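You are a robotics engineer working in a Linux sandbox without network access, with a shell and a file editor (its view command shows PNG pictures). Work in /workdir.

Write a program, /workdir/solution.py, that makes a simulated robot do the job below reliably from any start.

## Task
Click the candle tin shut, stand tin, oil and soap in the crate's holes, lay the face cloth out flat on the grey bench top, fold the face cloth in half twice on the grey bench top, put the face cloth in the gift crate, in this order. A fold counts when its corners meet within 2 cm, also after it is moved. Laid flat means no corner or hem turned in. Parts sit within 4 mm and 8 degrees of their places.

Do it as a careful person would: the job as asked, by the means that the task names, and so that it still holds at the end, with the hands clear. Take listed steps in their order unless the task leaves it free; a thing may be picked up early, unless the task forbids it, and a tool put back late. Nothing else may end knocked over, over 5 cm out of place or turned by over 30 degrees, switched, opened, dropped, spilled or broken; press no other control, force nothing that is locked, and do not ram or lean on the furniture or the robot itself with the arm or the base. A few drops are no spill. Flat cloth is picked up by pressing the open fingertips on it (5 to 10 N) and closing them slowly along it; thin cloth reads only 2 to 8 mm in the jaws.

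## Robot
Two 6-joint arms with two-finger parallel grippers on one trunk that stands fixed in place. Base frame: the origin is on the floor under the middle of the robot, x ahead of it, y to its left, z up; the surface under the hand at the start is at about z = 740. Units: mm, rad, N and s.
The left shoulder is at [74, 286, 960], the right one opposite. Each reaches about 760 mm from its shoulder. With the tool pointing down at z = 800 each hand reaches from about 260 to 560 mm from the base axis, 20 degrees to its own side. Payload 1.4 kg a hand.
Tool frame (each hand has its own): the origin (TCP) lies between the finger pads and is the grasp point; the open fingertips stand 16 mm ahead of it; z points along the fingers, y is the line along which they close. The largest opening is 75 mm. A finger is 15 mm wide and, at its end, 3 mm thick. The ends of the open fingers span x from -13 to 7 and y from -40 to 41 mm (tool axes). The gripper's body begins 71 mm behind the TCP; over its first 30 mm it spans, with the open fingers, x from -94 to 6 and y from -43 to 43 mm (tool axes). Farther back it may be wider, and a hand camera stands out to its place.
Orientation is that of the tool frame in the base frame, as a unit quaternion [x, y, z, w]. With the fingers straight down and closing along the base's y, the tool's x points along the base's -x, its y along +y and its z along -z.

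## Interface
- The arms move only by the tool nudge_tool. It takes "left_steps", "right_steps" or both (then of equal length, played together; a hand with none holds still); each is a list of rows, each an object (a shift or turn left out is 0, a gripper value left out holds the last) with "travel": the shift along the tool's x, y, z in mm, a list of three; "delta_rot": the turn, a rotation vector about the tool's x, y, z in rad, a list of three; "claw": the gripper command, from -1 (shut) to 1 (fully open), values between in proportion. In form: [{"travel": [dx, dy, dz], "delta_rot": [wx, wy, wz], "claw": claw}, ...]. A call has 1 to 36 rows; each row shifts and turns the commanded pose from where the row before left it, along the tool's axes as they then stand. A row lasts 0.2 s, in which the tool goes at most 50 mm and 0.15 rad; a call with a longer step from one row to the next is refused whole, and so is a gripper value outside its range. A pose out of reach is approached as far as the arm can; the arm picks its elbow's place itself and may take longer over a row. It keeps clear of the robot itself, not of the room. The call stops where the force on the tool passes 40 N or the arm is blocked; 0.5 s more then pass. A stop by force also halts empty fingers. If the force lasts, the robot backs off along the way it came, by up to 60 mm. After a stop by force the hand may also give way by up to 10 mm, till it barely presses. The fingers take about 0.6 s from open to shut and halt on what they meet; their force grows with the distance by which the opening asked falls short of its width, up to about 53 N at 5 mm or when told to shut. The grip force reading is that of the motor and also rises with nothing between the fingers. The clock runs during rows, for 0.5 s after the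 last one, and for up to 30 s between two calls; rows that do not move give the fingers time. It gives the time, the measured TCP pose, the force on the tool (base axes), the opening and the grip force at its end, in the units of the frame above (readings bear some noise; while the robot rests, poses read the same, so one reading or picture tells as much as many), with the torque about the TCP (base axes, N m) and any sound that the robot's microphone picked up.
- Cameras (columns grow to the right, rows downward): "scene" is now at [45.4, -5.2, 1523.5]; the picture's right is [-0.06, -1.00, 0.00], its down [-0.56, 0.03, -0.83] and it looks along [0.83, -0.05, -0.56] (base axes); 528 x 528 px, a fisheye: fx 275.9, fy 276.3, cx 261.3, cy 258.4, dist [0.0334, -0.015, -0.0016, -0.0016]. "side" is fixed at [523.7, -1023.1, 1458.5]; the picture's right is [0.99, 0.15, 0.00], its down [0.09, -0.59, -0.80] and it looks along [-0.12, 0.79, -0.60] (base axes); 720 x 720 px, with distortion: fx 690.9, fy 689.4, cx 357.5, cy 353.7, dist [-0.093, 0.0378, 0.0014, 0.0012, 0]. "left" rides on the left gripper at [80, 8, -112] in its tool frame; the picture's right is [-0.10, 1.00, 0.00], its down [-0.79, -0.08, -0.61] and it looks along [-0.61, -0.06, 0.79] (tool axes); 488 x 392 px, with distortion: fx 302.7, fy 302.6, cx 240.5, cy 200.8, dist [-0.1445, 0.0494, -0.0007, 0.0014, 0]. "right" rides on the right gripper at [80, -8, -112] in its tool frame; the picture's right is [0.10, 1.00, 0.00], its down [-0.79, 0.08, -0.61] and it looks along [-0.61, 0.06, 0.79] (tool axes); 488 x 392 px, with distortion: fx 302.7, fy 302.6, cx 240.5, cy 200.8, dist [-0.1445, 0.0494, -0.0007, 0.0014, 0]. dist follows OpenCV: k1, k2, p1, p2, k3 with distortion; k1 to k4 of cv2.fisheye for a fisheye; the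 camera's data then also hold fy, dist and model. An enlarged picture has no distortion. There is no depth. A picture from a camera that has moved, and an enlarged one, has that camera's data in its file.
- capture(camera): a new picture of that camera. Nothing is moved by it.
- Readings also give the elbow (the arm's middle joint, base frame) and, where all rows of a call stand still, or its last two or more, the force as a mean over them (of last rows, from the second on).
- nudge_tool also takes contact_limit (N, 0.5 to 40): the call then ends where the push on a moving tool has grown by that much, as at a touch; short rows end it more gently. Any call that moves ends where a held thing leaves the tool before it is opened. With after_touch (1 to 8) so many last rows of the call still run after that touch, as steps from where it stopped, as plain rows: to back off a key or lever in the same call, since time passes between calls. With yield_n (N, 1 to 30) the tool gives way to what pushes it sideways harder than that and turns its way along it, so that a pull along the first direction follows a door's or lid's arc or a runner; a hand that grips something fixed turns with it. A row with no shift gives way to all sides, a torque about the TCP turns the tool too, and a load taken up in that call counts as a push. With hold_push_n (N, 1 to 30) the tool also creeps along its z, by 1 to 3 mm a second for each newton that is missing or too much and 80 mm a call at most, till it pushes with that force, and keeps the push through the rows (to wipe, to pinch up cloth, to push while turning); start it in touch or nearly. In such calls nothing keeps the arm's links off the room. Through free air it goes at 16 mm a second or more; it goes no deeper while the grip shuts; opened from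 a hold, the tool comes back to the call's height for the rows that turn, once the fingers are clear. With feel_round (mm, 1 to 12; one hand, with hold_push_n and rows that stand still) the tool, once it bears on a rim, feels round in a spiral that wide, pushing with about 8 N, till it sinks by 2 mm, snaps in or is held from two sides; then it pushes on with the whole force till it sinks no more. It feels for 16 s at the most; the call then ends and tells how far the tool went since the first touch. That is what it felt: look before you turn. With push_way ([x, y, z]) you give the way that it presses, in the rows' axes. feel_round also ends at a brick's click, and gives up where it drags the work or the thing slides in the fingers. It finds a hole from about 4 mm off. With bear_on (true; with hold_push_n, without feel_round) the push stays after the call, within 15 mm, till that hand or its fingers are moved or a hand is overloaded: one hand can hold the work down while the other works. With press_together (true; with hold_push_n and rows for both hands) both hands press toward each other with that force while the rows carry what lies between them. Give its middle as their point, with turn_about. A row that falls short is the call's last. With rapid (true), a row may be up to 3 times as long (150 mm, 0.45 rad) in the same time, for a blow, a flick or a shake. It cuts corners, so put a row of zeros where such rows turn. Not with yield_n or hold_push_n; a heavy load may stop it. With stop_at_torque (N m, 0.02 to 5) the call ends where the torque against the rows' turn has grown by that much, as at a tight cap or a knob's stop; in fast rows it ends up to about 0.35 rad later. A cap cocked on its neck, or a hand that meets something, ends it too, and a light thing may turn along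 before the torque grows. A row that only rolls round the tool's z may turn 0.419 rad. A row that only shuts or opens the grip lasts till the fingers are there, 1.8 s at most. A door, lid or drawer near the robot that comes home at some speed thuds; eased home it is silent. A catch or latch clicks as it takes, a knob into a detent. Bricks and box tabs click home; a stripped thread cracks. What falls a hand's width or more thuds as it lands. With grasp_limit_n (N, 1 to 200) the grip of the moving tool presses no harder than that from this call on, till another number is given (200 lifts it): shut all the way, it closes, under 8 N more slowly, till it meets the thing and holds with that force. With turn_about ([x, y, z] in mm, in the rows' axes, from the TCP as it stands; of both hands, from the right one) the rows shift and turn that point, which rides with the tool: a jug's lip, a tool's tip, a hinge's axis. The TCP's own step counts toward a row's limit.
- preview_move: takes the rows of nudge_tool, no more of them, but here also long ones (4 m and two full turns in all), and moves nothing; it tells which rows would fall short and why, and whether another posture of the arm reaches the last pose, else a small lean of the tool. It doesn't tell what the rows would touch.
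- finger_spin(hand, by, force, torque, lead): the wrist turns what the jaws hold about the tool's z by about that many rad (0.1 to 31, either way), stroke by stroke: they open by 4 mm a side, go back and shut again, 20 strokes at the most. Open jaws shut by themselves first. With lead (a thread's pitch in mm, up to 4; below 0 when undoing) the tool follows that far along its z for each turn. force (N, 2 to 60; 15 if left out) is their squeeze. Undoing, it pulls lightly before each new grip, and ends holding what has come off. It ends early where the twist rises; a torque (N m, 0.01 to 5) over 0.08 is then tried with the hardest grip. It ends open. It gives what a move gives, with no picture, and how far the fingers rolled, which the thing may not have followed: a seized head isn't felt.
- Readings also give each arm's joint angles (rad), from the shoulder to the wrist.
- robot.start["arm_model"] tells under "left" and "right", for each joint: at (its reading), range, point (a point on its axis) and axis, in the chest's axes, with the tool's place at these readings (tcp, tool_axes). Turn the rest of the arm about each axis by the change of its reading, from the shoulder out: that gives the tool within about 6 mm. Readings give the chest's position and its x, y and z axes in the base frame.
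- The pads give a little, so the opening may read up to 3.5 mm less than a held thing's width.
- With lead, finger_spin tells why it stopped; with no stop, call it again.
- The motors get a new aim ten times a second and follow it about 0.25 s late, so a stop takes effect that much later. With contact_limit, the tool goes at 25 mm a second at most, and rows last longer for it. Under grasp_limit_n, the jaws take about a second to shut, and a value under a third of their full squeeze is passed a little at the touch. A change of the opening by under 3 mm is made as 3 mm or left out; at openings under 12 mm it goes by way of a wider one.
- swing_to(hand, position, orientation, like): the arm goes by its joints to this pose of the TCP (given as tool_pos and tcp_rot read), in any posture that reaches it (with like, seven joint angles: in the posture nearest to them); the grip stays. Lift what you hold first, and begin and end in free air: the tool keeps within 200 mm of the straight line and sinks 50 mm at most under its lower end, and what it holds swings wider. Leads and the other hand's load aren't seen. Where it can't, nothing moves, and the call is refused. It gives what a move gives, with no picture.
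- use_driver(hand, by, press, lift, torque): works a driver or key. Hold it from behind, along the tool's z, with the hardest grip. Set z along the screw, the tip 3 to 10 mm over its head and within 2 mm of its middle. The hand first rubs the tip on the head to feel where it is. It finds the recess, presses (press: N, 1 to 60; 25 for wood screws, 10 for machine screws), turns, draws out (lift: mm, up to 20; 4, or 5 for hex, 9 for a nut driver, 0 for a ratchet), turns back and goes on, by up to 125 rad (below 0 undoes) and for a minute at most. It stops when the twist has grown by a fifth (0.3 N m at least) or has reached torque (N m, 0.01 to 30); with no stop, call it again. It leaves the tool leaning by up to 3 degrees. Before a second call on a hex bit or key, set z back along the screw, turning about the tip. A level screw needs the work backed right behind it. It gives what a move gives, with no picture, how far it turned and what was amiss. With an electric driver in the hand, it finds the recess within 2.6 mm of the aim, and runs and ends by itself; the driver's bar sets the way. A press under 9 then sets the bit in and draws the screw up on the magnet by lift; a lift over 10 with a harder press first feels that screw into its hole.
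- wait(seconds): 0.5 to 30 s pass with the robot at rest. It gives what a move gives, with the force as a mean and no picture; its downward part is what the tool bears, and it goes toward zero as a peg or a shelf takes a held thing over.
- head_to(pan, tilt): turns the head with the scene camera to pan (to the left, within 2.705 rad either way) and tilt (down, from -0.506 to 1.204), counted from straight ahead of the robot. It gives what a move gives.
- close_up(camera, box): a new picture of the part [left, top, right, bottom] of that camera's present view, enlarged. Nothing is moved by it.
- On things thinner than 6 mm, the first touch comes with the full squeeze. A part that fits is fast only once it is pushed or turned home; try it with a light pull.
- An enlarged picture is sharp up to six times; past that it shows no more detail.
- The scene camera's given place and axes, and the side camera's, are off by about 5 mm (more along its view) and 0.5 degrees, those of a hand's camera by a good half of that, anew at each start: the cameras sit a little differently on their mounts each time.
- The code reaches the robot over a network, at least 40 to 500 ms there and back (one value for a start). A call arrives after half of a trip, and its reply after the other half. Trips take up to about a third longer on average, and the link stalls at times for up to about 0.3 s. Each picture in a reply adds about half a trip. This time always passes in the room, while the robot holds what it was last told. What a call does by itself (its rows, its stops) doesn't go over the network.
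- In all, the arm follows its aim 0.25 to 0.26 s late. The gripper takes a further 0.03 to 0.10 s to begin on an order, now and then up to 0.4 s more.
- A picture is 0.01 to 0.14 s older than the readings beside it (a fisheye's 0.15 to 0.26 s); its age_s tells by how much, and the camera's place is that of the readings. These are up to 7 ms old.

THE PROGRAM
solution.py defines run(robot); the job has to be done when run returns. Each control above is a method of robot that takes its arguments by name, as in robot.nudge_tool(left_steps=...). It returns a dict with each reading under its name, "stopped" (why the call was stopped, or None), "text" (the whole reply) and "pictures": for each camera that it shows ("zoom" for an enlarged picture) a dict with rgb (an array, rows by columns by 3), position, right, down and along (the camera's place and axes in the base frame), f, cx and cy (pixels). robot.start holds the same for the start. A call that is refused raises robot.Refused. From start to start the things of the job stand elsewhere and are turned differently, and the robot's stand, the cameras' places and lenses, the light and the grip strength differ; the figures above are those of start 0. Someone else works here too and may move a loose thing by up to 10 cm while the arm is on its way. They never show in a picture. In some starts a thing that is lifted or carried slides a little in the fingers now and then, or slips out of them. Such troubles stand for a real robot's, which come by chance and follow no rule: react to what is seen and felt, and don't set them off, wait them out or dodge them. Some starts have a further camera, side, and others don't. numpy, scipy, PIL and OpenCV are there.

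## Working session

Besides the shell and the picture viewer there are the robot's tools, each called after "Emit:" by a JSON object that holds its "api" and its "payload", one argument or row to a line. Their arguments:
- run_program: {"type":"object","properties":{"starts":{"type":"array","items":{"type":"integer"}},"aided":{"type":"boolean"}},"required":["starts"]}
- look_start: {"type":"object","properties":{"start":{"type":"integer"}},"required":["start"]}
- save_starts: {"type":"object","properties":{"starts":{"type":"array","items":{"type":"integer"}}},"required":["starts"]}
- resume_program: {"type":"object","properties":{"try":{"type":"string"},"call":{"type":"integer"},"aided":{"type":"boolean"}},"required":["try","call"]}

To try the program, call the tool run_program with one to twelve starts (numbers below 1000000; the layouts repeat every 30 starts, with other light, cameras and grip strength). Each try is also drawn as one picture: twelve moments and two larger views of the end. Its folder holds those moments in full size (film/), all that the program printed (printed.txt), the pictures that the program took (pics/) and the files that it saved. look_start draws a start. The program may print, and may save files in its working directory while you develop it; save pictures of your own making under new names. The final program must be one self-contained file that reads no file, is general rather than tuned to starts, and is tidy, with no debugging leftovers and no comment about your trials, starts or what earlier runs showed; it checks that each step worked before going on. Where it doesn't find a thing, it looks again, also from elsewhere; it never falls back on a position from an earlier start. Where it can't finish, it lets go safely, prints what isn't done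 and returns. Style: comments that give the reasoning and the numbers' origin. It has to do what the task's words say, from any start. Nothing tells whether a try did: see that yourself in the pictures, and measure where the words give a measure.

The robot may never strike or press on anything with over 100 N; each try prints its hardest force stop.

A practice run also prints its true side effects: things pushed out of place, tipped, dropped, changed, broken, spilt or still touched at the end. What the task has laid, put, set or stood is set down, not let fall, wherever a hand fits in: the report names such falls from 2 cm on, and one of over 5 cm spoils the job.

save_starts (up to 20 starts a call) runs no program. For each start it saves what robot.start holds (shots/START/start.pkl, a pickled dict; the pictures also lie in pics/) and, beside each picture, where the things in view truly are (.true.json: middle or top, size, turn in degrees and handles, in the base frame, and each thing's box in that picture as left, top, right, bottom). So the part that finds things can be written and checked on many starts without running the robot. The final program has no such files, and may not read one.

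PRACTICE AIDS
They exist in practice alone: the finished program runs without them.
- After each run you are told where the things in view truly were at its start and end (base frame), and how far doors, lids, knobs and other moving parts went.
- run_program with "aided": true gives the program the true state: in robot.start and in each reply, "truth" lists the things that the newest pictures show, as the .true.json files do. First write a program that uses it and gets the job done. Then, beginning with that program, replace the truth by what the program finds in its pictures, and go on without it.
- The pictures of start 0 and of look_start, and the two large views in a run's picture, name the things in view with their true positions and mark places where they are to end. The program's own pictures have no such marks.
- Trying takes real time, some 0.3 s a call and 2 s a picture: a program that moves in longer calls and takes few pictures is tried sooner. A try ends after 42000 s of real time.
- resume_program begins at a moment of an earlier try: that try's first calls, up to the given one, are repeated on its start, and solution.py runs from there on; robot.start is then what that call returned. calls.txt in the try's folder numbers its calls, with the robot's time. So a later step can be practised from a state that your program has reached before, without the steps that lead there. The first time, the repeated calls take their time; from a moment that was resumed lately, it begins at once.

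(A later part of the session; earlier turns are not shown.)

View /workdir/dev/m1.png

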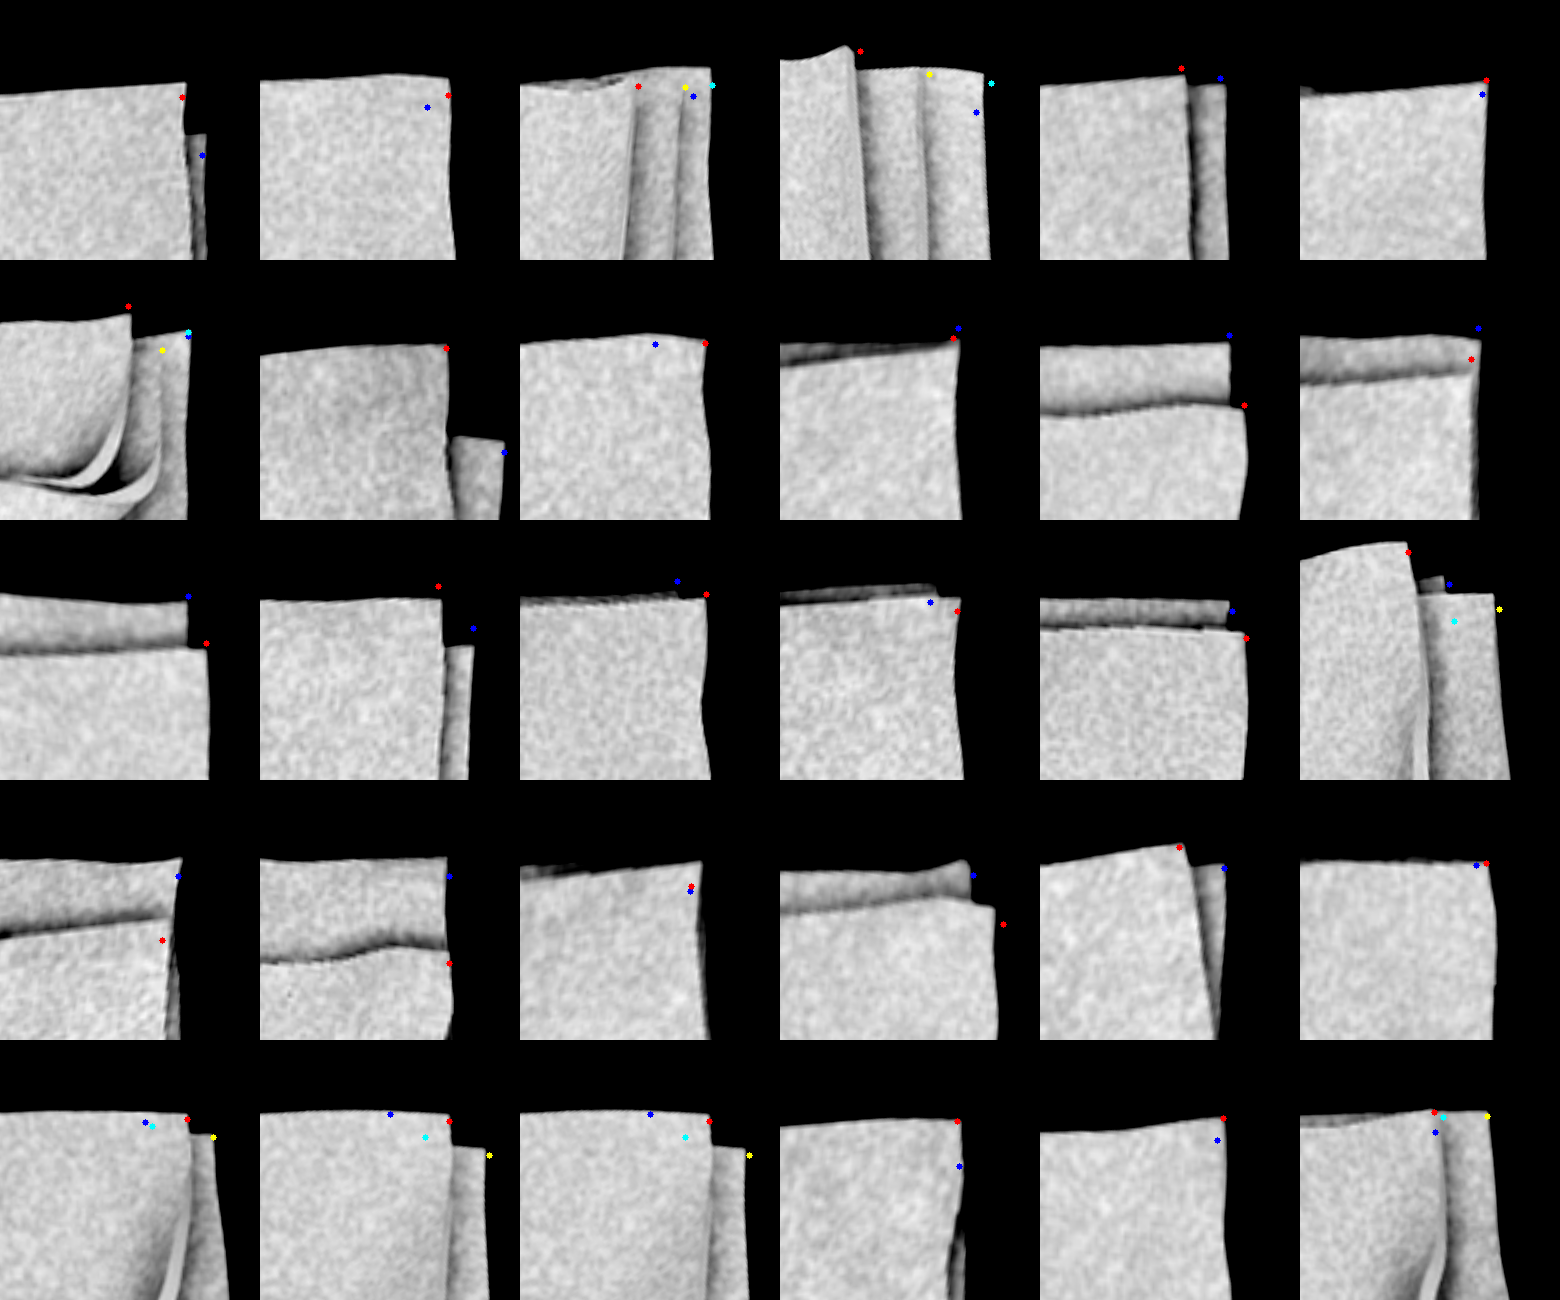

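```bash
cd /workdir && ls && wc -l src/* dev/*.py | tail -80
```

```text
dbg
dev
pics
runs
shots
solution.py
src
start0
   252 src/10_geometry.py
    93 src/15_things.py
   313 src/20_camera.py
   294 src/30_robot.py
   169 src/40_survey.py
   150 src/45_finding.py
   322 src/50_placing.py
   136 src/52_crate.py
   163 src/55_cloth_sight.py
   306 src/60_cloth_moves.py
   289 src/65_cloth_work.py
    83 src/80_job.py
     4 dev/b1.py
    84 dev/base0.py
    21 dev/build.py
    36 dev/bx.py
   119 dev/c0.py
    11 dev/c1.py
    27 dev/c10.py
    22 dev/c2.py
    14 dev/c3.py
     9 dev/c4.py
     7 dev/c5.py
    62 dev/c6.py
    56 dev/c7.py
    45 dev/c8.py
    17 dev/c9.py
     9 dev/cm.py
     6 dev/common.py
    26 dev/cv1.py
    24 dev/cv2_.py
   118 dev/debug.py
     9 dev/dm.py
    33 dev/dry.py
    23 dev/e1.py
    30 dev/e2.py
     8 dev/e3.py
    16 dev/e4.py
    18 dev/e5.py
     5 dev/ed.py
    15 dev/f1.py
    11 dev/f2.py
    18 dev/f3.py
    29 dev/f4.py
    83 dev/fit0.py
    18 dev/fit1.py
    27 dev/fit2.py
    49 dev/fx.py
    16 dev/h0.py
    18 dev/hs.py
    19 dev/k1.py
    13 dev/k2.py
    43 dev/kin0.py
    29 dev/layouts.py
    11 dev/mock.py
     9 dev/mont.py
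    45 dev/old_folds.py
    10 dev/r1.py
    15 dev/r2.py
    44 dev/shape.py
  2689 dev/sol.py
    11 dev/summ.py
    21 dev/t1.py
    29 dev/t2.py
    35 dev/t3.py
    26 dev/t4.py
    15 dev/t5.py
    13 dev/t6.py
     7 dev/t_ik.py
    15 dev/top.py
    11 dev/util.py
    13 dev/v1.py
    11 dev/v2.py
    16 dev/v3.py
    10 dev/v4.py
    17 dev/v5.py
     4 dev/x1.py
    22 dev/y1.py
    24 dev/y2.py
  6940 total
```

```bash
cd /workdir && cat src/10_geometry.py src/15_things.py src/20_camera.py
```

```text
from collections import namedtuple
from functools import cached_property, lru_cache
from itertools import permutations, product

import cv2
import numpy as np
from numpy.linalg import inv
from scipy.ndimage import gaussian_filter1d
from scipy.optimize import least_squares
from scipy.spatial.transform import Rotation

# Units are mm, rad and N. Poses are 4 x 4 matrices in the base frame.
TABLE = 740.0                       # the bench top's height, from the task
UP = np.array([0.0, 0.0, 1.0])


class Trouble(Exception):
    """A step that did not work; the caller may look again and retry."""


class NoWay(Trouble):
    """A step for which no move could be planned."""


# ---------------------------------------------------------------- geometry

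def turn(axis, angle):
    """Rotation matrices about x (0), y (1) or z (2), for any array of angles."""
    angle = np.asarray(angle, float)
    i, j = (axis + 1) % 3, (axis + 2) % 3
    R = np.zeros(angle.shape + (3, 3))
    R[..., axis, axis] = 1
    R[..., i, i] = R[..., j, j] = np.cos(angle)
    R[..., j, i] = np.sin(angle)
    R[..., i, j] = -np.sin(angle)
    return R


def pose(p, R=np.eye(3)):
    p = np.asarray(p, float)
    T = np.zeros(np.broadcast_shapes(p.shape[:-1], R.shape[:-2]) + (4, 4))
    T[..., :3, :3], T[..., :3, 3], T[..., 3, 3] = R, p, 1
    return T


def standing(xy, yaw=0.0, z=TABLE):
    """The pose of an upright thing whose foot is at xy."""
    return pose(at_height(xy, z), turn(2, yaw))


def shifted(T, by):
    return pose(T[..., :3, 3] + by, T[..., :3, :3])


def apply(T, points):
    return np.asarray(points, float) @ np.swapaxes(T[..., :3, :3], -1, -2) + (
        T[..., None, :3, 3] if T.ndim > 2 else T[:3, 3])


def rotvec(R):
    return Rotation.from_matrix(R).as_rotvec()


def rotmat(v):
    angle = norm(v)[..., None, None]
    K = np.cross(np.eye(3), unit(v)[..., None, :])
    return np.eye(3) + np.sin(angle) * K + (1 - np.cos(angle)) * K @ K


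def wrap(angle, period=2 * np.pi):
    return (angle + period / 2) % period - period / 2


def unit(v):
    return v / (np.linalg.norm(v, axis=-1, keepdims=True) + 1e-12)


def norm(v):
    return np.linalg.norm(v, axis=-1)


def bearing(v):
    return np.arctan2(v[..., 1], v[..., 0])


def heading(angle):
    return np.stack([np.cos(angle), np.sin(angle)], -1)


def cross2(a, b):
    return a[..., 0] * b[..., 1] - a[..., 1] * b[..., 0]


def at_height(xy, z):
    xy = np.asarray(xy, float)[..., :2]
    return np.concatenate([xy, np.broadcast_to(z, xy.shape[:-1])[..., None]], -1)


def yaw_of(T):
    return bearing(T[..., :2, 0])


def lean_of(T):
    """The angle between a thing's own z and the vertical."""
    return np.arccos(np.clip(T[2, 2], -1, 1))


FINGERS_DOWN = np.diag([-1.0, 1.0, -1.0])


def tool(azimuth, tilt=0.0, lean=0.0):
    """A hand's orientation: fingers down, camera behind and looking towards `azimuth`; then the
    fingertips swung forward by `tilt` (the jaws stay level) and to the left by `lean`."""
    return turn(2, azimuth) @ turn(1, -np.asarray(tilt)) @ turn(0, lean) @ FINGERS_DOWN


def tool_angles(R):
    M = R @ FINGERS_DOWN
    return np.array([np.arctan2(M[1, 0], M[0, 0]), np.arcsin(M[2, 0]), np.arctan2(M[2, 1], M[2, 2])])


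# -------------------------------------------------------------- kinematics
# Link sizes and joint ranges are those of robot.start["arm_model"], taken at the posture with the
# upper arm upright and the fingers down. `side` is +1 for the left arm and -1 for the right.
UPPER_ARM = 264.0
FOREARM = np.array([245.0, 0.0, 60.0])
WRIST_DROP = 74.0                           # from the wrist's pitch axis to its centre
WRIST_TO_TCP = np.array([-44.0, 0.0, -166.3])
# The elbow is straight at 0.24 rad; stopping at 0.42 keeps away from that singularity.
JOINT_RANGE = np.array([[-2.583, 3.019], [-1.536, 2.059], [0.42, 3.054],
                        [-1.536, 1.536], [0.035, 3.107], [-2.059, 2.059]])


def arm_base(side):
    return np.array([60.0, 300.0 * side, 960.0])


def forward(side, q):
    """The poses of shoulder, elbow, forearm's end and TCP at the joint angles q."""
    q = np.moveaxis(np.asarray(q, float), -1, 0)
    base = pose(arm_base(side), turn(2, -side * q[0]))
    shoulder = base @ pose([20, 0, 0], turn(1, q[1]))
    elbow = shoulder @ pose([0, 0, UPPER_ARM], turn(1, q[2] - np.pi / 2))
    wrist = elbow @ pose(FOREARM, turn(1, q[3] - np.pi / 2))
    flange = wrist @ pose([0, 0, -WRIST_DROP], turn(0, side * (q[4] - np.pi / 2)) @ turn(2, side * q[5]))
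    return shoulder, elbow, wrist, flange @ pose(WRIST_TO_TCP, FINGERS_DOWN)


def inverse(side, T):
    """Joint angles for TCP poses, elbow up. Out of reach, the elbow's angle leaves its range."""
    R = T[..., :3, :3] @ FINGERS_DOWN
    centre = T[..., :3, 3] - R @ WRIST_TO_TCP - arm_base(side)
    swing = bearing(centre)
    M = turn(2, -swing) @ R
    pitch = np.arctan2(M[..., 0, 2], M[..., 2, 2])
    out = norm(centre[..., :2]) - 20 + WRIST_DROP * np.sin(pitch)
    up = centre[..., 2] + WRIST_DROP * np.cos(pitch)
    a, b, wanted = UPPER_ARM, norm(FOREARM), np.hypot(out, up)
    d = np.clip(wanted, 20, a + b - 1e-6)
    q1 = np.pi / 2 - np.arctan2(up, out) - np.arccos((a * a + d * d - b * b) / (2 * a * d))
    q2 = np.pi + np.arctan2(FOREARM[2], FOREARM[0]) - np.arccos((a * a + b * b - d * d) / (2 * a * b))
    q2 = q2 - np.maximum(wanted - d, 0) / 1000
    return np.stack([-side * swing, q1, q2, pitch - q1 - q2 + np.pi,
                     np.pi / 2 + side * np.arcsin(np.clip(-M[..., 1, 2], -1, 1)),
                     side * np.arctan2(M[..., 1, 0], M[..., 1, 1])], -1)


# ------------------------------------------------------------------ shapes
# The gripper in its tool frame: the task's figures, with the finger's taper read off a side view.
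# A finger's front edge is at x = 6; by height z, where its back edge lies and how thick it is.
FINGER_Z = np.array([-66.0, -56.0, -44.0, -32.0, -10.0, 16.0])
FINGER_BACK = np.array([-94.0, -94.0, -62.0, -48.0, -28.0, -6.0])
FINGER_THICK = np.array([25.0, 25.0, 21.0, 16.0, 7.0, 3.0])
FINGERTIP = 16.0
WIDE_OPEN = 75.0


@lru_cache
def hand_spheres(side, opening):
    """Spheres (x, y, z, radius) that cover the hand, in the tool frame."""
    rows = []
    for z in (14.5, 7, -2, -12, -22, -33, -45, -56):
        back, thick = np.interp(z, FINGER_Z, FINGER_BACK), np.interp(z, FINGER_Z, FINGER_THICK)
        r = thick / 2
        for x in np.linspace(6 - r, back + r, max(2, int((6 - back) / max(thick, 7)) + 1)):
            rows += [(x, s * (opening / 2 + r), z, r) for s in (-1, 1)]
    rows += [(x, y, -77, 14) for x in (-6, -31, -56, -82) for y in (-31, -10, 10, 31)]
    rows += [(-44, 0, z, 31) for z in (-105, -135, -165)] + [(-80, 0, -98, 18)]
    rows += [(x, 6 * side, -119, 8) for x in (0, 20, 40, 60)] + [(84, 8 * side, -118, 19)]
    return np.array(rows)


def hand_hulls(opening):
    """The corners of convex pieces that cover the hand, in the tool frame."""
    hulls = [[(x, y, z) for x in (6, -94) for y in (-45, 45) for z in (-68, -101)]]
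    for side in (-1, 1):
        slices = [[(x, side * (opening / 2 + y), z) for x in (6, back) for y in (0, thick)]
                  for z, back, thick in zip(FINGER_Z, FINGER_BACK, FINGER_THICK)]
        hulls += [a + b for a, b in zip(slices, slices[1:])]
    return np.array(hulls, float)


def moved_spheres(T, spheres):
    centres = apply(T, spheres[:, :3])
    return np.concatenate([centres, np.broadcast_to(spheres[:, 3:], centres.shape[:-1] + (1,))], -1)


def link_spheres(side, T):
    """Spheres that cover the upper arm (the first four), the forearm and the wrist's motors."""
    shoulder, elbow, wrist, _ = forward(side, inverse(side, T))
    upper = np.array([(0, 0, z, 40) for z in (60, 130, 200, 264)], float)
    fore = np.array([(x, 0, 55, 42) for x in (30, 85, 140, 195, 245)], float)
    motors = np.array([(20, 0, -30, 42), (60, 0, -74, 38), (80, 0, -74, 36)], float)
    return np.concatenate([moved_spheres(shoulder, upper), moved_spheres(elbow, fore),
                           moved_spheres(wrist, motors)], -2)


def solid(T, x=(0, 0), y=(0, 0), z=(0, 0), radius=0.0):
    """An upright box with rounded sides, given by its extents in the frame T; with extents of
    zero in x and y it is a cylinder."""
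    centre = apply(T, [np.mean(x), np.mean(y), 0])
    return np.array([centre[0], centre[1], yaw_of(T), (x[1] - x[0]) / 2, (y[1] - y[0]) / 2, radius,
                     centre[2] + z[0], centre[2] + z[1]])


def distance(points, solids):
    """From each point to the nearest of the solids; below zero inside one."""
    nearest = np.full(points.shape[:-1], 1e4)
    for x, y, yaw, half_x, half_y, radius, low, high in solids:
        dx, dy, c, s = points[..., 0] - x, points[..., 1] - y, np.cos(yaw), np.sin(yaw)
        a, b = abs(c * dx + s * dy) - half_x, abs(c * dy - s * dx) - half_y
        a = np.hypot(np.maximum(a, 0), np.maximum(b, 0)) + np.minimum(np.maximum(a, b), 0) - radius
        b = np.maximum(low - points[..., 2], points[..., 2] - high)
        nearest = np.minimum(nearest, np.hypot(np.maximum(a, 0), np.maximum(b, 0))
                             + np.minimum(np.maximum(a, b), 0))
    return nearest


def gap(spheres, solids):
    return (distance(spheres[..., :3], solids) - spheres[..., 3]).min(-1)


def gap_between(a, b):
    """The least gap between two sets of spheres."""
    p, q = a[..., :3], b[..., :3]
    d2 = (p ** 2).sum(-1)[..., :, None] + (q ** 2).sum(-1)[..., None, :] - 2 * p @ np.swapaxes(q, -1, -2)
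    return (np.sqrt(abs(d2)) - a[..., :, None, 3] - b[..., None, :, 3]).min((-1, -2))


# The robot's own shoulder plate and mast, measured in its head camera's picture.
OWN_BODY = [solid(np.eye(4), (-65, 162), (-402, 402), (850, 895)),
            solid(pose([-30, 0, 0]), z=(895, 1500), radius=30)]


# ------------------------------------------------------------------ things

def ring(radius, z, at=(0, 0), n=48):
    return at_height(at + radius * heading(np.arange(n) * 2 * np.pi / n), z)


def rectangle(half_x, half_y, z, at=(0, 0)):
    return at_height(at + np.array([(-1, -1), (1, -1), (1, 1), (-1, 1)]) * (half_x, half_y), z)


def rounded_cube(size, r):
    grid = np.stack(np.meshgrid(*[(0, 0.4, 1)] * 3), -1).reshape(-1, 3)[1:]
    corner = size / 2 - r + r * unit(grid)
    return np.vstack([corner * (a, b, c) for a in (-1, 1) for b in (-1, 1) for c in (-1, 1)]) + UP * size / 2


def along_loop(corners, spacing):
    """Evenly spaced points on a closed polygon, and its direction at each."""
    sides = np.roll(corners, -1, 0) - corners
    ends = np.cumsum(norm(sides))
    n = max(int(ends[-1] / spacing), 8)
    at = (np.arange(n) + 0.5) * ends[-1] / n
    i = np.searchsorted(ends, at)
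    return corners[i] + sides[i] - unit(sides[i]) * (ends[i] - at)[:, None], unit(sides[i])


class Thing:
    """A rigid thing; its frame is at the middle of its foot. `hulls` are its convex pieces, which
    make its outline in a picture, and `lines` the closed edges that may show within that outline."""

    def __init__(self, name, colour, hulls, lines=(), square=False, glass=False):
        self.name, self.colour, self.hulls, self.lines = name, colour, hulls, lines
        self.square, self.glass = square, glass
        corners = np.vstack(hulls)
        self.radius, self.height = corners[:, 0].max(), corners[:, 2].max()
        self.middle = UP * self.height / 2

    def bodies(self, T):
        return [apply(T, hull) for hull in self.hulls]

    def solids(self, T):
        r = self.radius
        if self.square:
            return [solid(T, (-r, r), (-r, r), (0, self.height))]
        if lean_of(T) > 0.6:
            return [solid(standing(T[:2, 3], bearing(T[:2, 2]), T[2, 3]), (0, self.height), (-r, r), (-r, r))]
        return [solid(T, z=(0, self.height), radius=r)]

    def spheres(self):
        reach = self.radius * (1.3 if self.square else 1.0) - 3
        centres = np.vstack([ring(reach, z, n=12) for z in (3, self.height / 2, self.height - 3)])
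        return np.c_[centres, np.full(len(centres), 3.0)]


class Crate(Thing):
    """The crate's x points from the cloth's bay to the block with the holes."""
    X, Y, RIM, WALL, FLOOR = 142.0, 102.0, 40.0, 6.0, 5.0
    BLOCK_X, BLOCK_TOP = 60.0, 22.0

    def __init__(self):
        x, y, w, top = self.X, self.Y, self.WALL, self.BLOCK_TOP
        block = rectangle((x - w - self.BLOCK_X) / 2, y - w, top, ((x - w + self.BLOCK_X) / 2, 0))
        lines = [rectangle(x, y, self.RIM), rectangle(x - w, y - w, self.RIM), block,
                 ring(27.75, top, HOLES["tin"]), ring(14.75, top, HOLES["oil"]),
                 rectangle(17.8, 17.8, top, HOLES["soap"])]
        super().__init__("crate", "wood", [np.vstack([rectangle(x, y, 0), lines[0]])], lines)

    def solids(self, T):
        x, y, w, high = self.X, self.Y, self.WALL, (0, self.RIM)
        return [solid(T, (-x, x), (-y, y), (0, self.FLOOR)),
                solid(T, (self.BLOCK_X, x), (-y, y), (0, self.BLOCK_TOP)),
                solid(T, (-x, w - x), (-y, y), high), solid(T, (x - w, x), (-y, y), high),
                solid(T, (-x, x), (-y, w - y), high), solid(T, (-x, x), (y - w, y), high)]


# All sizes, and the holes' places in the crate's frame, were measured in enlarged pictures.
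# The holes leave 0.75 mm all round each thing.
HOLES = {"tin": np.array([98.0, 60.0]), "oil": np.array([98.0, -7.0]), "soap": np.array([98.0, -66.0])}
CRATE = Crate()
BAY = np.array([(CRATE.BLOCK_X - CRATE.X + CRATE.WALL) / 2, 0.0, CRATE.FLOOR])
LID_SEAT = 40.0                     # the height of the lid's rim on the shut tin
TIN_BODY = np.vstack([ring(26.1, 0), ring(26.85, 0.8), ring(26.85, 40.3)])
LID_SKIN = np.vstack([ring(27.7, 0), ring(27.7, 12.1), ring(26.8, 13.0)])
LID = Thing("lid", "copper", [LID_SKIN])
OPEN_TIN = Thing("open tin", "copper", [TIN_BODY, np.vstack([ring(25.8, 40), ring(25.8, 49.5)])], [ring(23.85, 50)])
TIN = Thing("tin", "copper", [TIN_BODY, LID_SKIN + UP * LID_SEAT])
OIL = Thing("oil", "blue", [np.vstack([ring(12.8, 0), ring(13.8, 1), ring(13.8, 51), ring(8.3, 60)]),
                            np.vstack([ring(9.65, 62), ring(9.65, 75.1), ring(8.8, 76)])], glass=True)
SOAP = Thing("soap", "green", [rounded_cube(34, 2.1)], square=True)
BENCH = np.array([265.0, 540.0])    # half its depth and length; its frame's x points to the wall
BENCH_TOP = Thing("bench", "grey", [rectangle(*BENCH, 0)])


# ----------------------------------------------------------------- cameras
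# Hue range (degrees) and least strength of each colour, in log-chroma about the bench's grey:
# that takes out the cameras' casts and the shading.
COLOURS = {"pink": (-25, 12, 0.2), "copper": (14, 44, 0.3), "wood": (30, 56, 0.25),
           "dark copper": (14, 31, 0.4), "green": (58, 125, 0.16), "blue": (-165, -110, 0.3)}


def camera_pose(picture):
    return pose(picture["position"], np.array([picture["right"], picture["down"], picture["along"]], float).T)


def depth_in(mask):
    """Each pixel's distance from the outside of a mask."""
< truncated lines 361-377 >
...     hull = cv2.convexHull(np.clip(corners, -2e4, 2e4).astype(np.float32))
        cv2.fillConvexPoly(mask, np.round(hull * 8).astype(np.int32), 1, shift=3)
    return mask > 0


class View:
    """A picture with the true pose T of its camera, whose axes are right, down and along.
    `screens` are convex bodies, each given by its corners, that hide what lies behind them."""

    def __init__(self, picture, T, bench=None, screens=()):
        self.rgb = np.asarray(picture["rgb"], np.float32)
        self.shape, self.size = self.rgb.shape[:2], np.array(self.rgb.shape[1::-1])
        self.focal = np.array([picture["f"], picture.get("fy", picture["f"])], float)
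        self.centre = np.array([picture["cx"], picture["cy"]]) - 0.5       # from a pixel's corner to its middle
        self.fisheye = picture.get("model") == "fisheye"
        k = np.asarray(picture.get("dist", np.zeros(5)), float)
        self.radial = np.r_[k[[3, 2, 1, 0]] if self.fisheye else k[[4, 1, 0]], 1]
        self.tangential = np.zeros(2) if self.fisheye else k[[3, 2]]
        self.T, self.bench, self.screens = T, bench, list(screens)

    @property
    def eye(self):
        return self.T[:3, 3]

    def distort(self, xy):
        r2 = np.minimum((xy ** 2).sum(-1, keepdims=True), 2.5)      # the polynomial holds only so far out
        return xy * (np.polyval(self.radial, r2) + 2 * (xy @ self.tangential)[..., None]) + self.tangential * r2

    def pixels(self, points):
        local = (np.asarray(points, float) - self.eye) @ self.T[:3, :3]
        if self.fisheye:
            xy = unit(local[..., :2]) * np.arctan2(norm(local[..., :2]), local[..., 2])[..., None]
        else:
            xy = local[..., :2] / np.maximum(local[..., 2:], 1.0)
        return self.distort(xy) * self.focal + self.centre

    def rays(self, pixels):
        seen = (np.asarray(pixels, float) - self.centre) / self.focal
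        xy = seen.copy()
        for _ in range(8):
            xy += seen - self.distort(xy)
        local = at_height(unit(xy) * np.sin(norm(xy))[..., None], np.cos(norm(xy))) if self.fisheye \
            else unit(at_height(xy, 1.0))
        return local @ self.T[:3, :3].T

    def on_level(self, pixels, z):
        rays = self.rays(pixels)
        return self.eye + rays * (z - self.eye[2]) / np.minimum(rays[..., 2:], -1e-2)

    def scale(self, point):
        """Pixels per mm at a point."""
        return min(norm(self.pixels(point + self.T[:3, 0]) - self.pixels(point)), self.focal[0] / 50)

    def box(self, point, half):
        """The part of the picture, of the picture's own shape, with `half` mm to both sides of a point."""
        reach = min(half * self.scale(point) / self.size[0], 0.49) * self.size
        centre = np.clip(self.pixels(point), reach + 1, self.size - reach - 1)
        return np.r_[centre - reach, centre + reach]

    def within(self, pixels, margin=3):
        return ((pixels >= margin) & (pixels <= self.size - 1 - margin)).all(-1)

    def sample(self, image, pixels):
        grid = pixels.reshape(-1, pixels.shape[-2], 2).astype(np.float32)
        values = cv2.remap(np.asarray(image, np.float32), grid[..., 0], grid[..., 1], cv2.INTER_LINEAR,
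                           borderMode=cv2.BORDER_REPLICATE)
        return values.reshape(pixels.shape[:-1] + image.shape[2:])

    def silhouette(self, bodies):
        return painted([self.pixels(corners) for corners in bodies], self.shape)

    def over_bench(self, margin):
        """The mask of the pixels that look at the bench top, widened by `margin` mm."""
        if self.bench is None:
            return np.ones(self.shape, bool)
        n = self.size // 4
        grid = np.stack(np.meshgrid(np.arange(n[0]), np.arange(n[1])), -1) * 4 + 1.5
        beyond = (abs(apply(inv(self.bench), self.on_level(grid, TABLE))[..., :2]) - BENCH).max(-1)
        return cv2.resize(beyond.astype(np.float32), tuple(self.size)) < margin

    @cached_property
    def screened(self):
        return grown(self.silhouette(self.screens), 4)

    @cached_property
    def veiled(self):
        """The pixels in which a screen or the cloth may hide a thing."""
        return self.screened | (depth_in(self.mask("pink")) > 3)

    @cached_property
    def tones(self):
        """Hue, strength of colour and lightness, each against the bench's grey."""
        smooth = cv2.GaussianBlur(self.rgb, (0, 0), 0.8)
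        r, g, b = np.moveaxis(np.log(smooth + 8), -1, 0)
        chroma, light = np.dstack([r - (g + b) / 2, 0.866 * (g - b)]), smooth.mean(2)
        dull = (norm(chroma) < 0.25) & (light > 50) & (light < 175)
        top = dull & self.over_bench(-10) & ~self.screened
        dull = top if top.sum() > 1500 else dull
        if dull.any():
            chroma, light = chroma - np.median(chroma[dull], 0), light / np.median(light[dull])
        return np.degrees(bearing(chroma)), norm(chroma), light

    def mask(self, colour):
        hue, strength, light = self.tones
        if colour == "grey":
            found = (strength < 0.15) & (light > 0.6) & (light < 1.4)
        elif colour == "cream":
            found = (strength < 0.45) & (light > 1.5) & (hue > 20) & (hue < 130)
        elif colour == "black":
            found = light < 0.4
        else:
            low, high, least = COLOURS[colour]
            found = (hue > low) & (hue < high) & (strength > least)
        return found & ~self.screened

    def hidden(self, points, solids):
        """Which points lie outside the picture, are veiled, or lie behind one of the solids."""
        pixels = self.pixels(points)
        steps = np.r_[2:100:3, 100:260:10][:, None, None]       # a crate's wall is 6 mm thick
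        sight = points + np.minimum(steps, norm(self.eye - points)[:, None]) * unit(self.eye - points)
        return (~self.within(pixels) | (self.sample(self.veiled, pixels) > 0)
                | (distance(sight, solids).min(0) < -0.3))


# ------------------------------------------------- finding things in a view

def slide(view, evidence, bodies, reach):
    """Slides the silhouette of `bodies` by up to `reach` pixels to where the evidence (+1 for the
    thing's colour, -1 for bare bench) fills it and ends round it. Gives the shift and the score."""
    outlines = [np.clip(view.pixels(corners), -400, 900) for corners in bodies]
    low, high = np.vstack(outlines).min(0), np.vstack(outlines).max(0)
    rim, reach = max(2, int(0.1 * (high - low).min())), int(reach) + 1
    low, high = low.astype(int) - rim - 1, high.astype(int) + rim + 2
    inside = painted([o - low for o in outlines], tuple((high - low)[::-1]))
    window, shown = [cv2.warpAffine(image.astype(np.float32), np.c_[np.eye(2), reach - low], tuple(high - low + 2 * reach))
                     for image in (evidence, ~view.veiled)]
    area = max((inside * shown[reach:-reach, reach:-reach]).sum(), 0.3 * inside.sum(), 1)
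    template = np.float32((1.5 * inside - 0.5 * grown(inside, rim)) / area)
    _, score, _, at = cv2.minMaxLoc(cv2.matchTemplate(window, template, cv2.TM_CCORR))
    return np.array(at, float) - reach, score


def slide_onto(view, evidence, thing, T, reach):
    """The pose, level with T and within about `reach` mm of it, that suits the evidence best."""
    score = 0.0
    for share in (1.0, 0.25):       # twice, since the silhouette changes with the place
        middle = apply(T, thing.middle)
        shift, score = slide(view, evidence, thing.bodies(T), min(share * reach * view.scale(middle), 150))
        T = shifted(T, view.on_level(view.pixels(middle) + shift, middle[2]) - middle)
    return T, score


def edges_of(view, thing, T):
    """Points on a thing's edges in its own frame, their directions, and which are on its outline.
    The outline runs so that the thing lies to its right in the picture."""
    spacing = max(1.2, 5 / view.scale(T[:3, 3]), thing.radius / 25)
    hulls = []
    for hull in thing.hulls:
        pixels = view.pixels(apply(T, hull)) if not view.fisheye else apply(inv(view.T) @ T, hull)
        if view.fisheye:
            pixels = 300 * pixels[:, :2] / pixels[:, 2:]
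        hulls.append(hull[cv2.convexHull(pixels.astype(np.float32), returnPoints=False)[:, 0]])
    outlines = [cv2.convexHull(view.pixels(apply(T, hull)).astype(np.float32)) for hull in hulls]
    pieces = []
    for k, corners in enumerate(hulls + list(thing.lines)):
        points, ways = along_loop(corners, spacing)
        keep = np.ones(len(points), bool)
        if k < len(hulls):
            for other in outlines[:k] + outlines[k + 1:]:
                keep &= [cv2.pointPolygonTest(other, tuple(map(float, p)), False) < 0
                         for p in view.pixels(apply(T, points))]
        pieces.append((points[keep], ways[keep], np.full(keep.sum(), k < len(hulls))))
    return [np.concatenate(column) for column in zip(*pieces)]


def visible_edges(view, thing, T, solids):
    """The edge points that show, in the thing's frame and in the picture, with their normals
    there, and which are on the outline."""
    points, ways, outer = edges_of(view, thing, T)
    keep = ~view.hidden(apply(T, points), list(solids) + (thing.solids(T) if thing is CRATE else []))
    pixels = view.pixels(apply(T, points[keep]))
    normals = unit(view.pixels(apply(T, points[keep] + 0.1 * ways[keep])) - pixels)[:, ::-1] * (1, -1)
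    return points[keep], pixels, normals, outer[keep]


def snap_edges(view, thing, T, solids, reach):
    """The pose, level with T and within about `reach` mm of it, with the most of its edges on the
    picture's. A fit alone would take one edge of a thin wall for the other."""
    points, pixels, normals, _ = visible_edges(view, thing, T, solids)
    if len(points) < 10:
        return T
    middle, light = apply(T, points.mean(0)), cv2.GaussianBlur(np.log(view.rgb.mean(2) + 8), (0, 0), 1.2)
    steps = np.linspace(-reach, reach, 41) * view.scale(middle)
    shifts = np.stack(np.meshgrid(steps, steps), -1).reshape(-1, 1, 2)
    slopes = abs((view.sample(np.dstack(np.gradient(light)[::-1]), pixels + shifts) * normals).sum(-1))
    best = shifts[np.argmax((slopes / (slopes + 0.03)).mean(1)), 0]
    return shifted(T, view.on_level(view.pixels(middle) + best, middle[2]) - middle)


def edge_offsets(view, evidence, pixels, normals, outer, window):
    """How far along each normal the nearest strong edge lies, and how clear it is: where the
    evidence drops, or, without it, where the picture changes. On an outline the change of colour
    counts for more than that of lightness, which shadows and the bench's edge have too."""
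    image = view.rgb if evidence is None else 60 * evidence
    steps = np.arange(-3 * window - 2, 3 * window + 2.1, 0.5)
    sideways = normals[:, ::-1] * (1, -1)
    profiles = np.mean([view.sample(image, (pixels + s * sideways)[:, None] + steps[:, None] * normals[:, None])
                        for s in (-1.5, -0.5, 0.5, 1.5)], 0)
    slope = gaussian_filter1d(profiles, 1.5, axis=1, order=1)
    if evidence is None:
        strength = norm(slope - 0.75 * outer[:, None, None] * slope.mean(-1, keepdims=True)) / np.sqrt(3)
    else:
        strength = np.maximum(-slope, 0)
    weights = strength ** 3 * np.exp(-0.5 * (steps / window) ** 2) + 1e-9
    total = weights.sum(1)
    return weights @ steps / total, total / (total + 30)        # half weight at about 2 levels a step


# A pose, the share of the visible edge points that agree with it, and its covariance.
Fit = namedtuple("Fit", "T share covariance")


def fit_edges(view, thing, T, spread, solids=(), evidence=None, window=4.0):
    """Refines a pose until the thing's edges lie on those of the picture. `spread` tells how far
    it may shift along (mm) and turn about (rad) its own axes. The wide first rounds follow the
    outline in `evidence`. Glass mirrors the bench at its foot and along its sides, so there only
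    the upper part's colour counts, and the outline may seem 0.3 mm wider or narrower."""
    spread = np.maximum(np.r_[spread, 0.3 if thing.glass else 0], 1e-5)
    centre = pose(thing.middle)

    def moved(x):
        return T @ centre @ pose(x[..., :3], rotmat(x[..., 3:6])) @ inv(centre)

    x = np.zeros(7)
    windows = [w for w in (20, 13, 8, 5, 4, 3, 2.5, 2, 1.5, 1.5, 1.2, 1, 1, 1) if w <= window]
    for w in windows:
        now, rough = moved(x), evidence is not None and w > 2.5
        points, _, _, outer = edges = visible_edges(view, thing, now, solids)
        keep = outer & (points[:, 2] > 40 * thing.glass - 1) | (not rough)
        points, pixels, normals, outer = [column[keep] for column in edges]
        if len(points) < 10:
            return Fit(now, 0.0, np.diag(spread[:6] ** 2))
        offsets, clear = edge_offsets(view, evidence if rough else None, pixels, normals, outer, w)
        nudged = view.pixels(apply(moved(x + np.diag(spread) * 1e-3), points))
        J = ((nudged - pixels) * normals).sum(-1).T * 1e3
        J[:, 6] = spread[6] * view.scale(now[:3, 3]) * outer
        offsets -= J[:, 6] * x[6] / spread[6]
        step = np.zeros(7)
        for _ in range(5):
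            # Neighbouring points err alike, so each counts as if it were off by the window's width.
            weights = clear / (1 + ((offsets - J @ step) / (0.5 * w)) ** 2) / w ** 2 / (1 + 5 * thing.glass)
            doubt = inv((J.T * weights) @ J + np.eye(7))
            step = doubt @ ((J.T * weights) @ offsets - x / spread)
        x += step * spread
        share = np.mean(clear * (abs(offsets - J @ step) < 0.7))
    show(view, apply(moved(x), points), thing.name, share)  #D
    return Fit(moved(x), share, (doubt * spread * spread[:, None])[:6, :6])


def plan_view(view, image, centre, half, cell, z=TABLE):
    """An image as seen from straight above: rows run along x, columns along y."""
    steps = np.arange(-half, half + cell / 2, cell)
    grid = at_height(np.stack(np.meshgrid(steps, steps, indexing="ij"), -1) + centre[:2], z)
    pixels = view.pixels(grid)
    values = view.sample(image, pixels)
    return (values.T * view.within(pixels, 0).T).T, grid


def best_rectangle(scores, grid, half):
    """The pose of the rectangle with these half sizes that holds the most of a plan view's scores."""
    cell, middle = norm(grid[0, 1] - grid[0, 0]), (len(grid) - 1) / 2
    size = tuple(int(2 * h / cell) // 2 * 2 + 1 for h in half[::-1])
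    tries = []
    for yaw in np.radians(np.arange(-90, 90, 2.0)):
        R = turn(2, yaw)[:2, :2]
        back = np.c_[R.T, middle - R.T @ (middle, middle)]
        turned = cv2.warpAffine(scores.astype(np.float32), back, scores.shape,
                                flags=cv2.WARP_INVERSE_MAP | cv2.INTER_LINEAR)
        _, score, _, at = cv2.minMaxLoc(cv2.blur(turned, size, borderType=cv2.BORDER_CONSTANT))
        tries.append((score, yaw, grid.mean((0, 1))[:2] + R @ (np.array(at[::-1]) - middle) * cell))
    score, yaw, xy = max(tries, key=lambda t: t[0])
    return standing(xy, yaw), score
```

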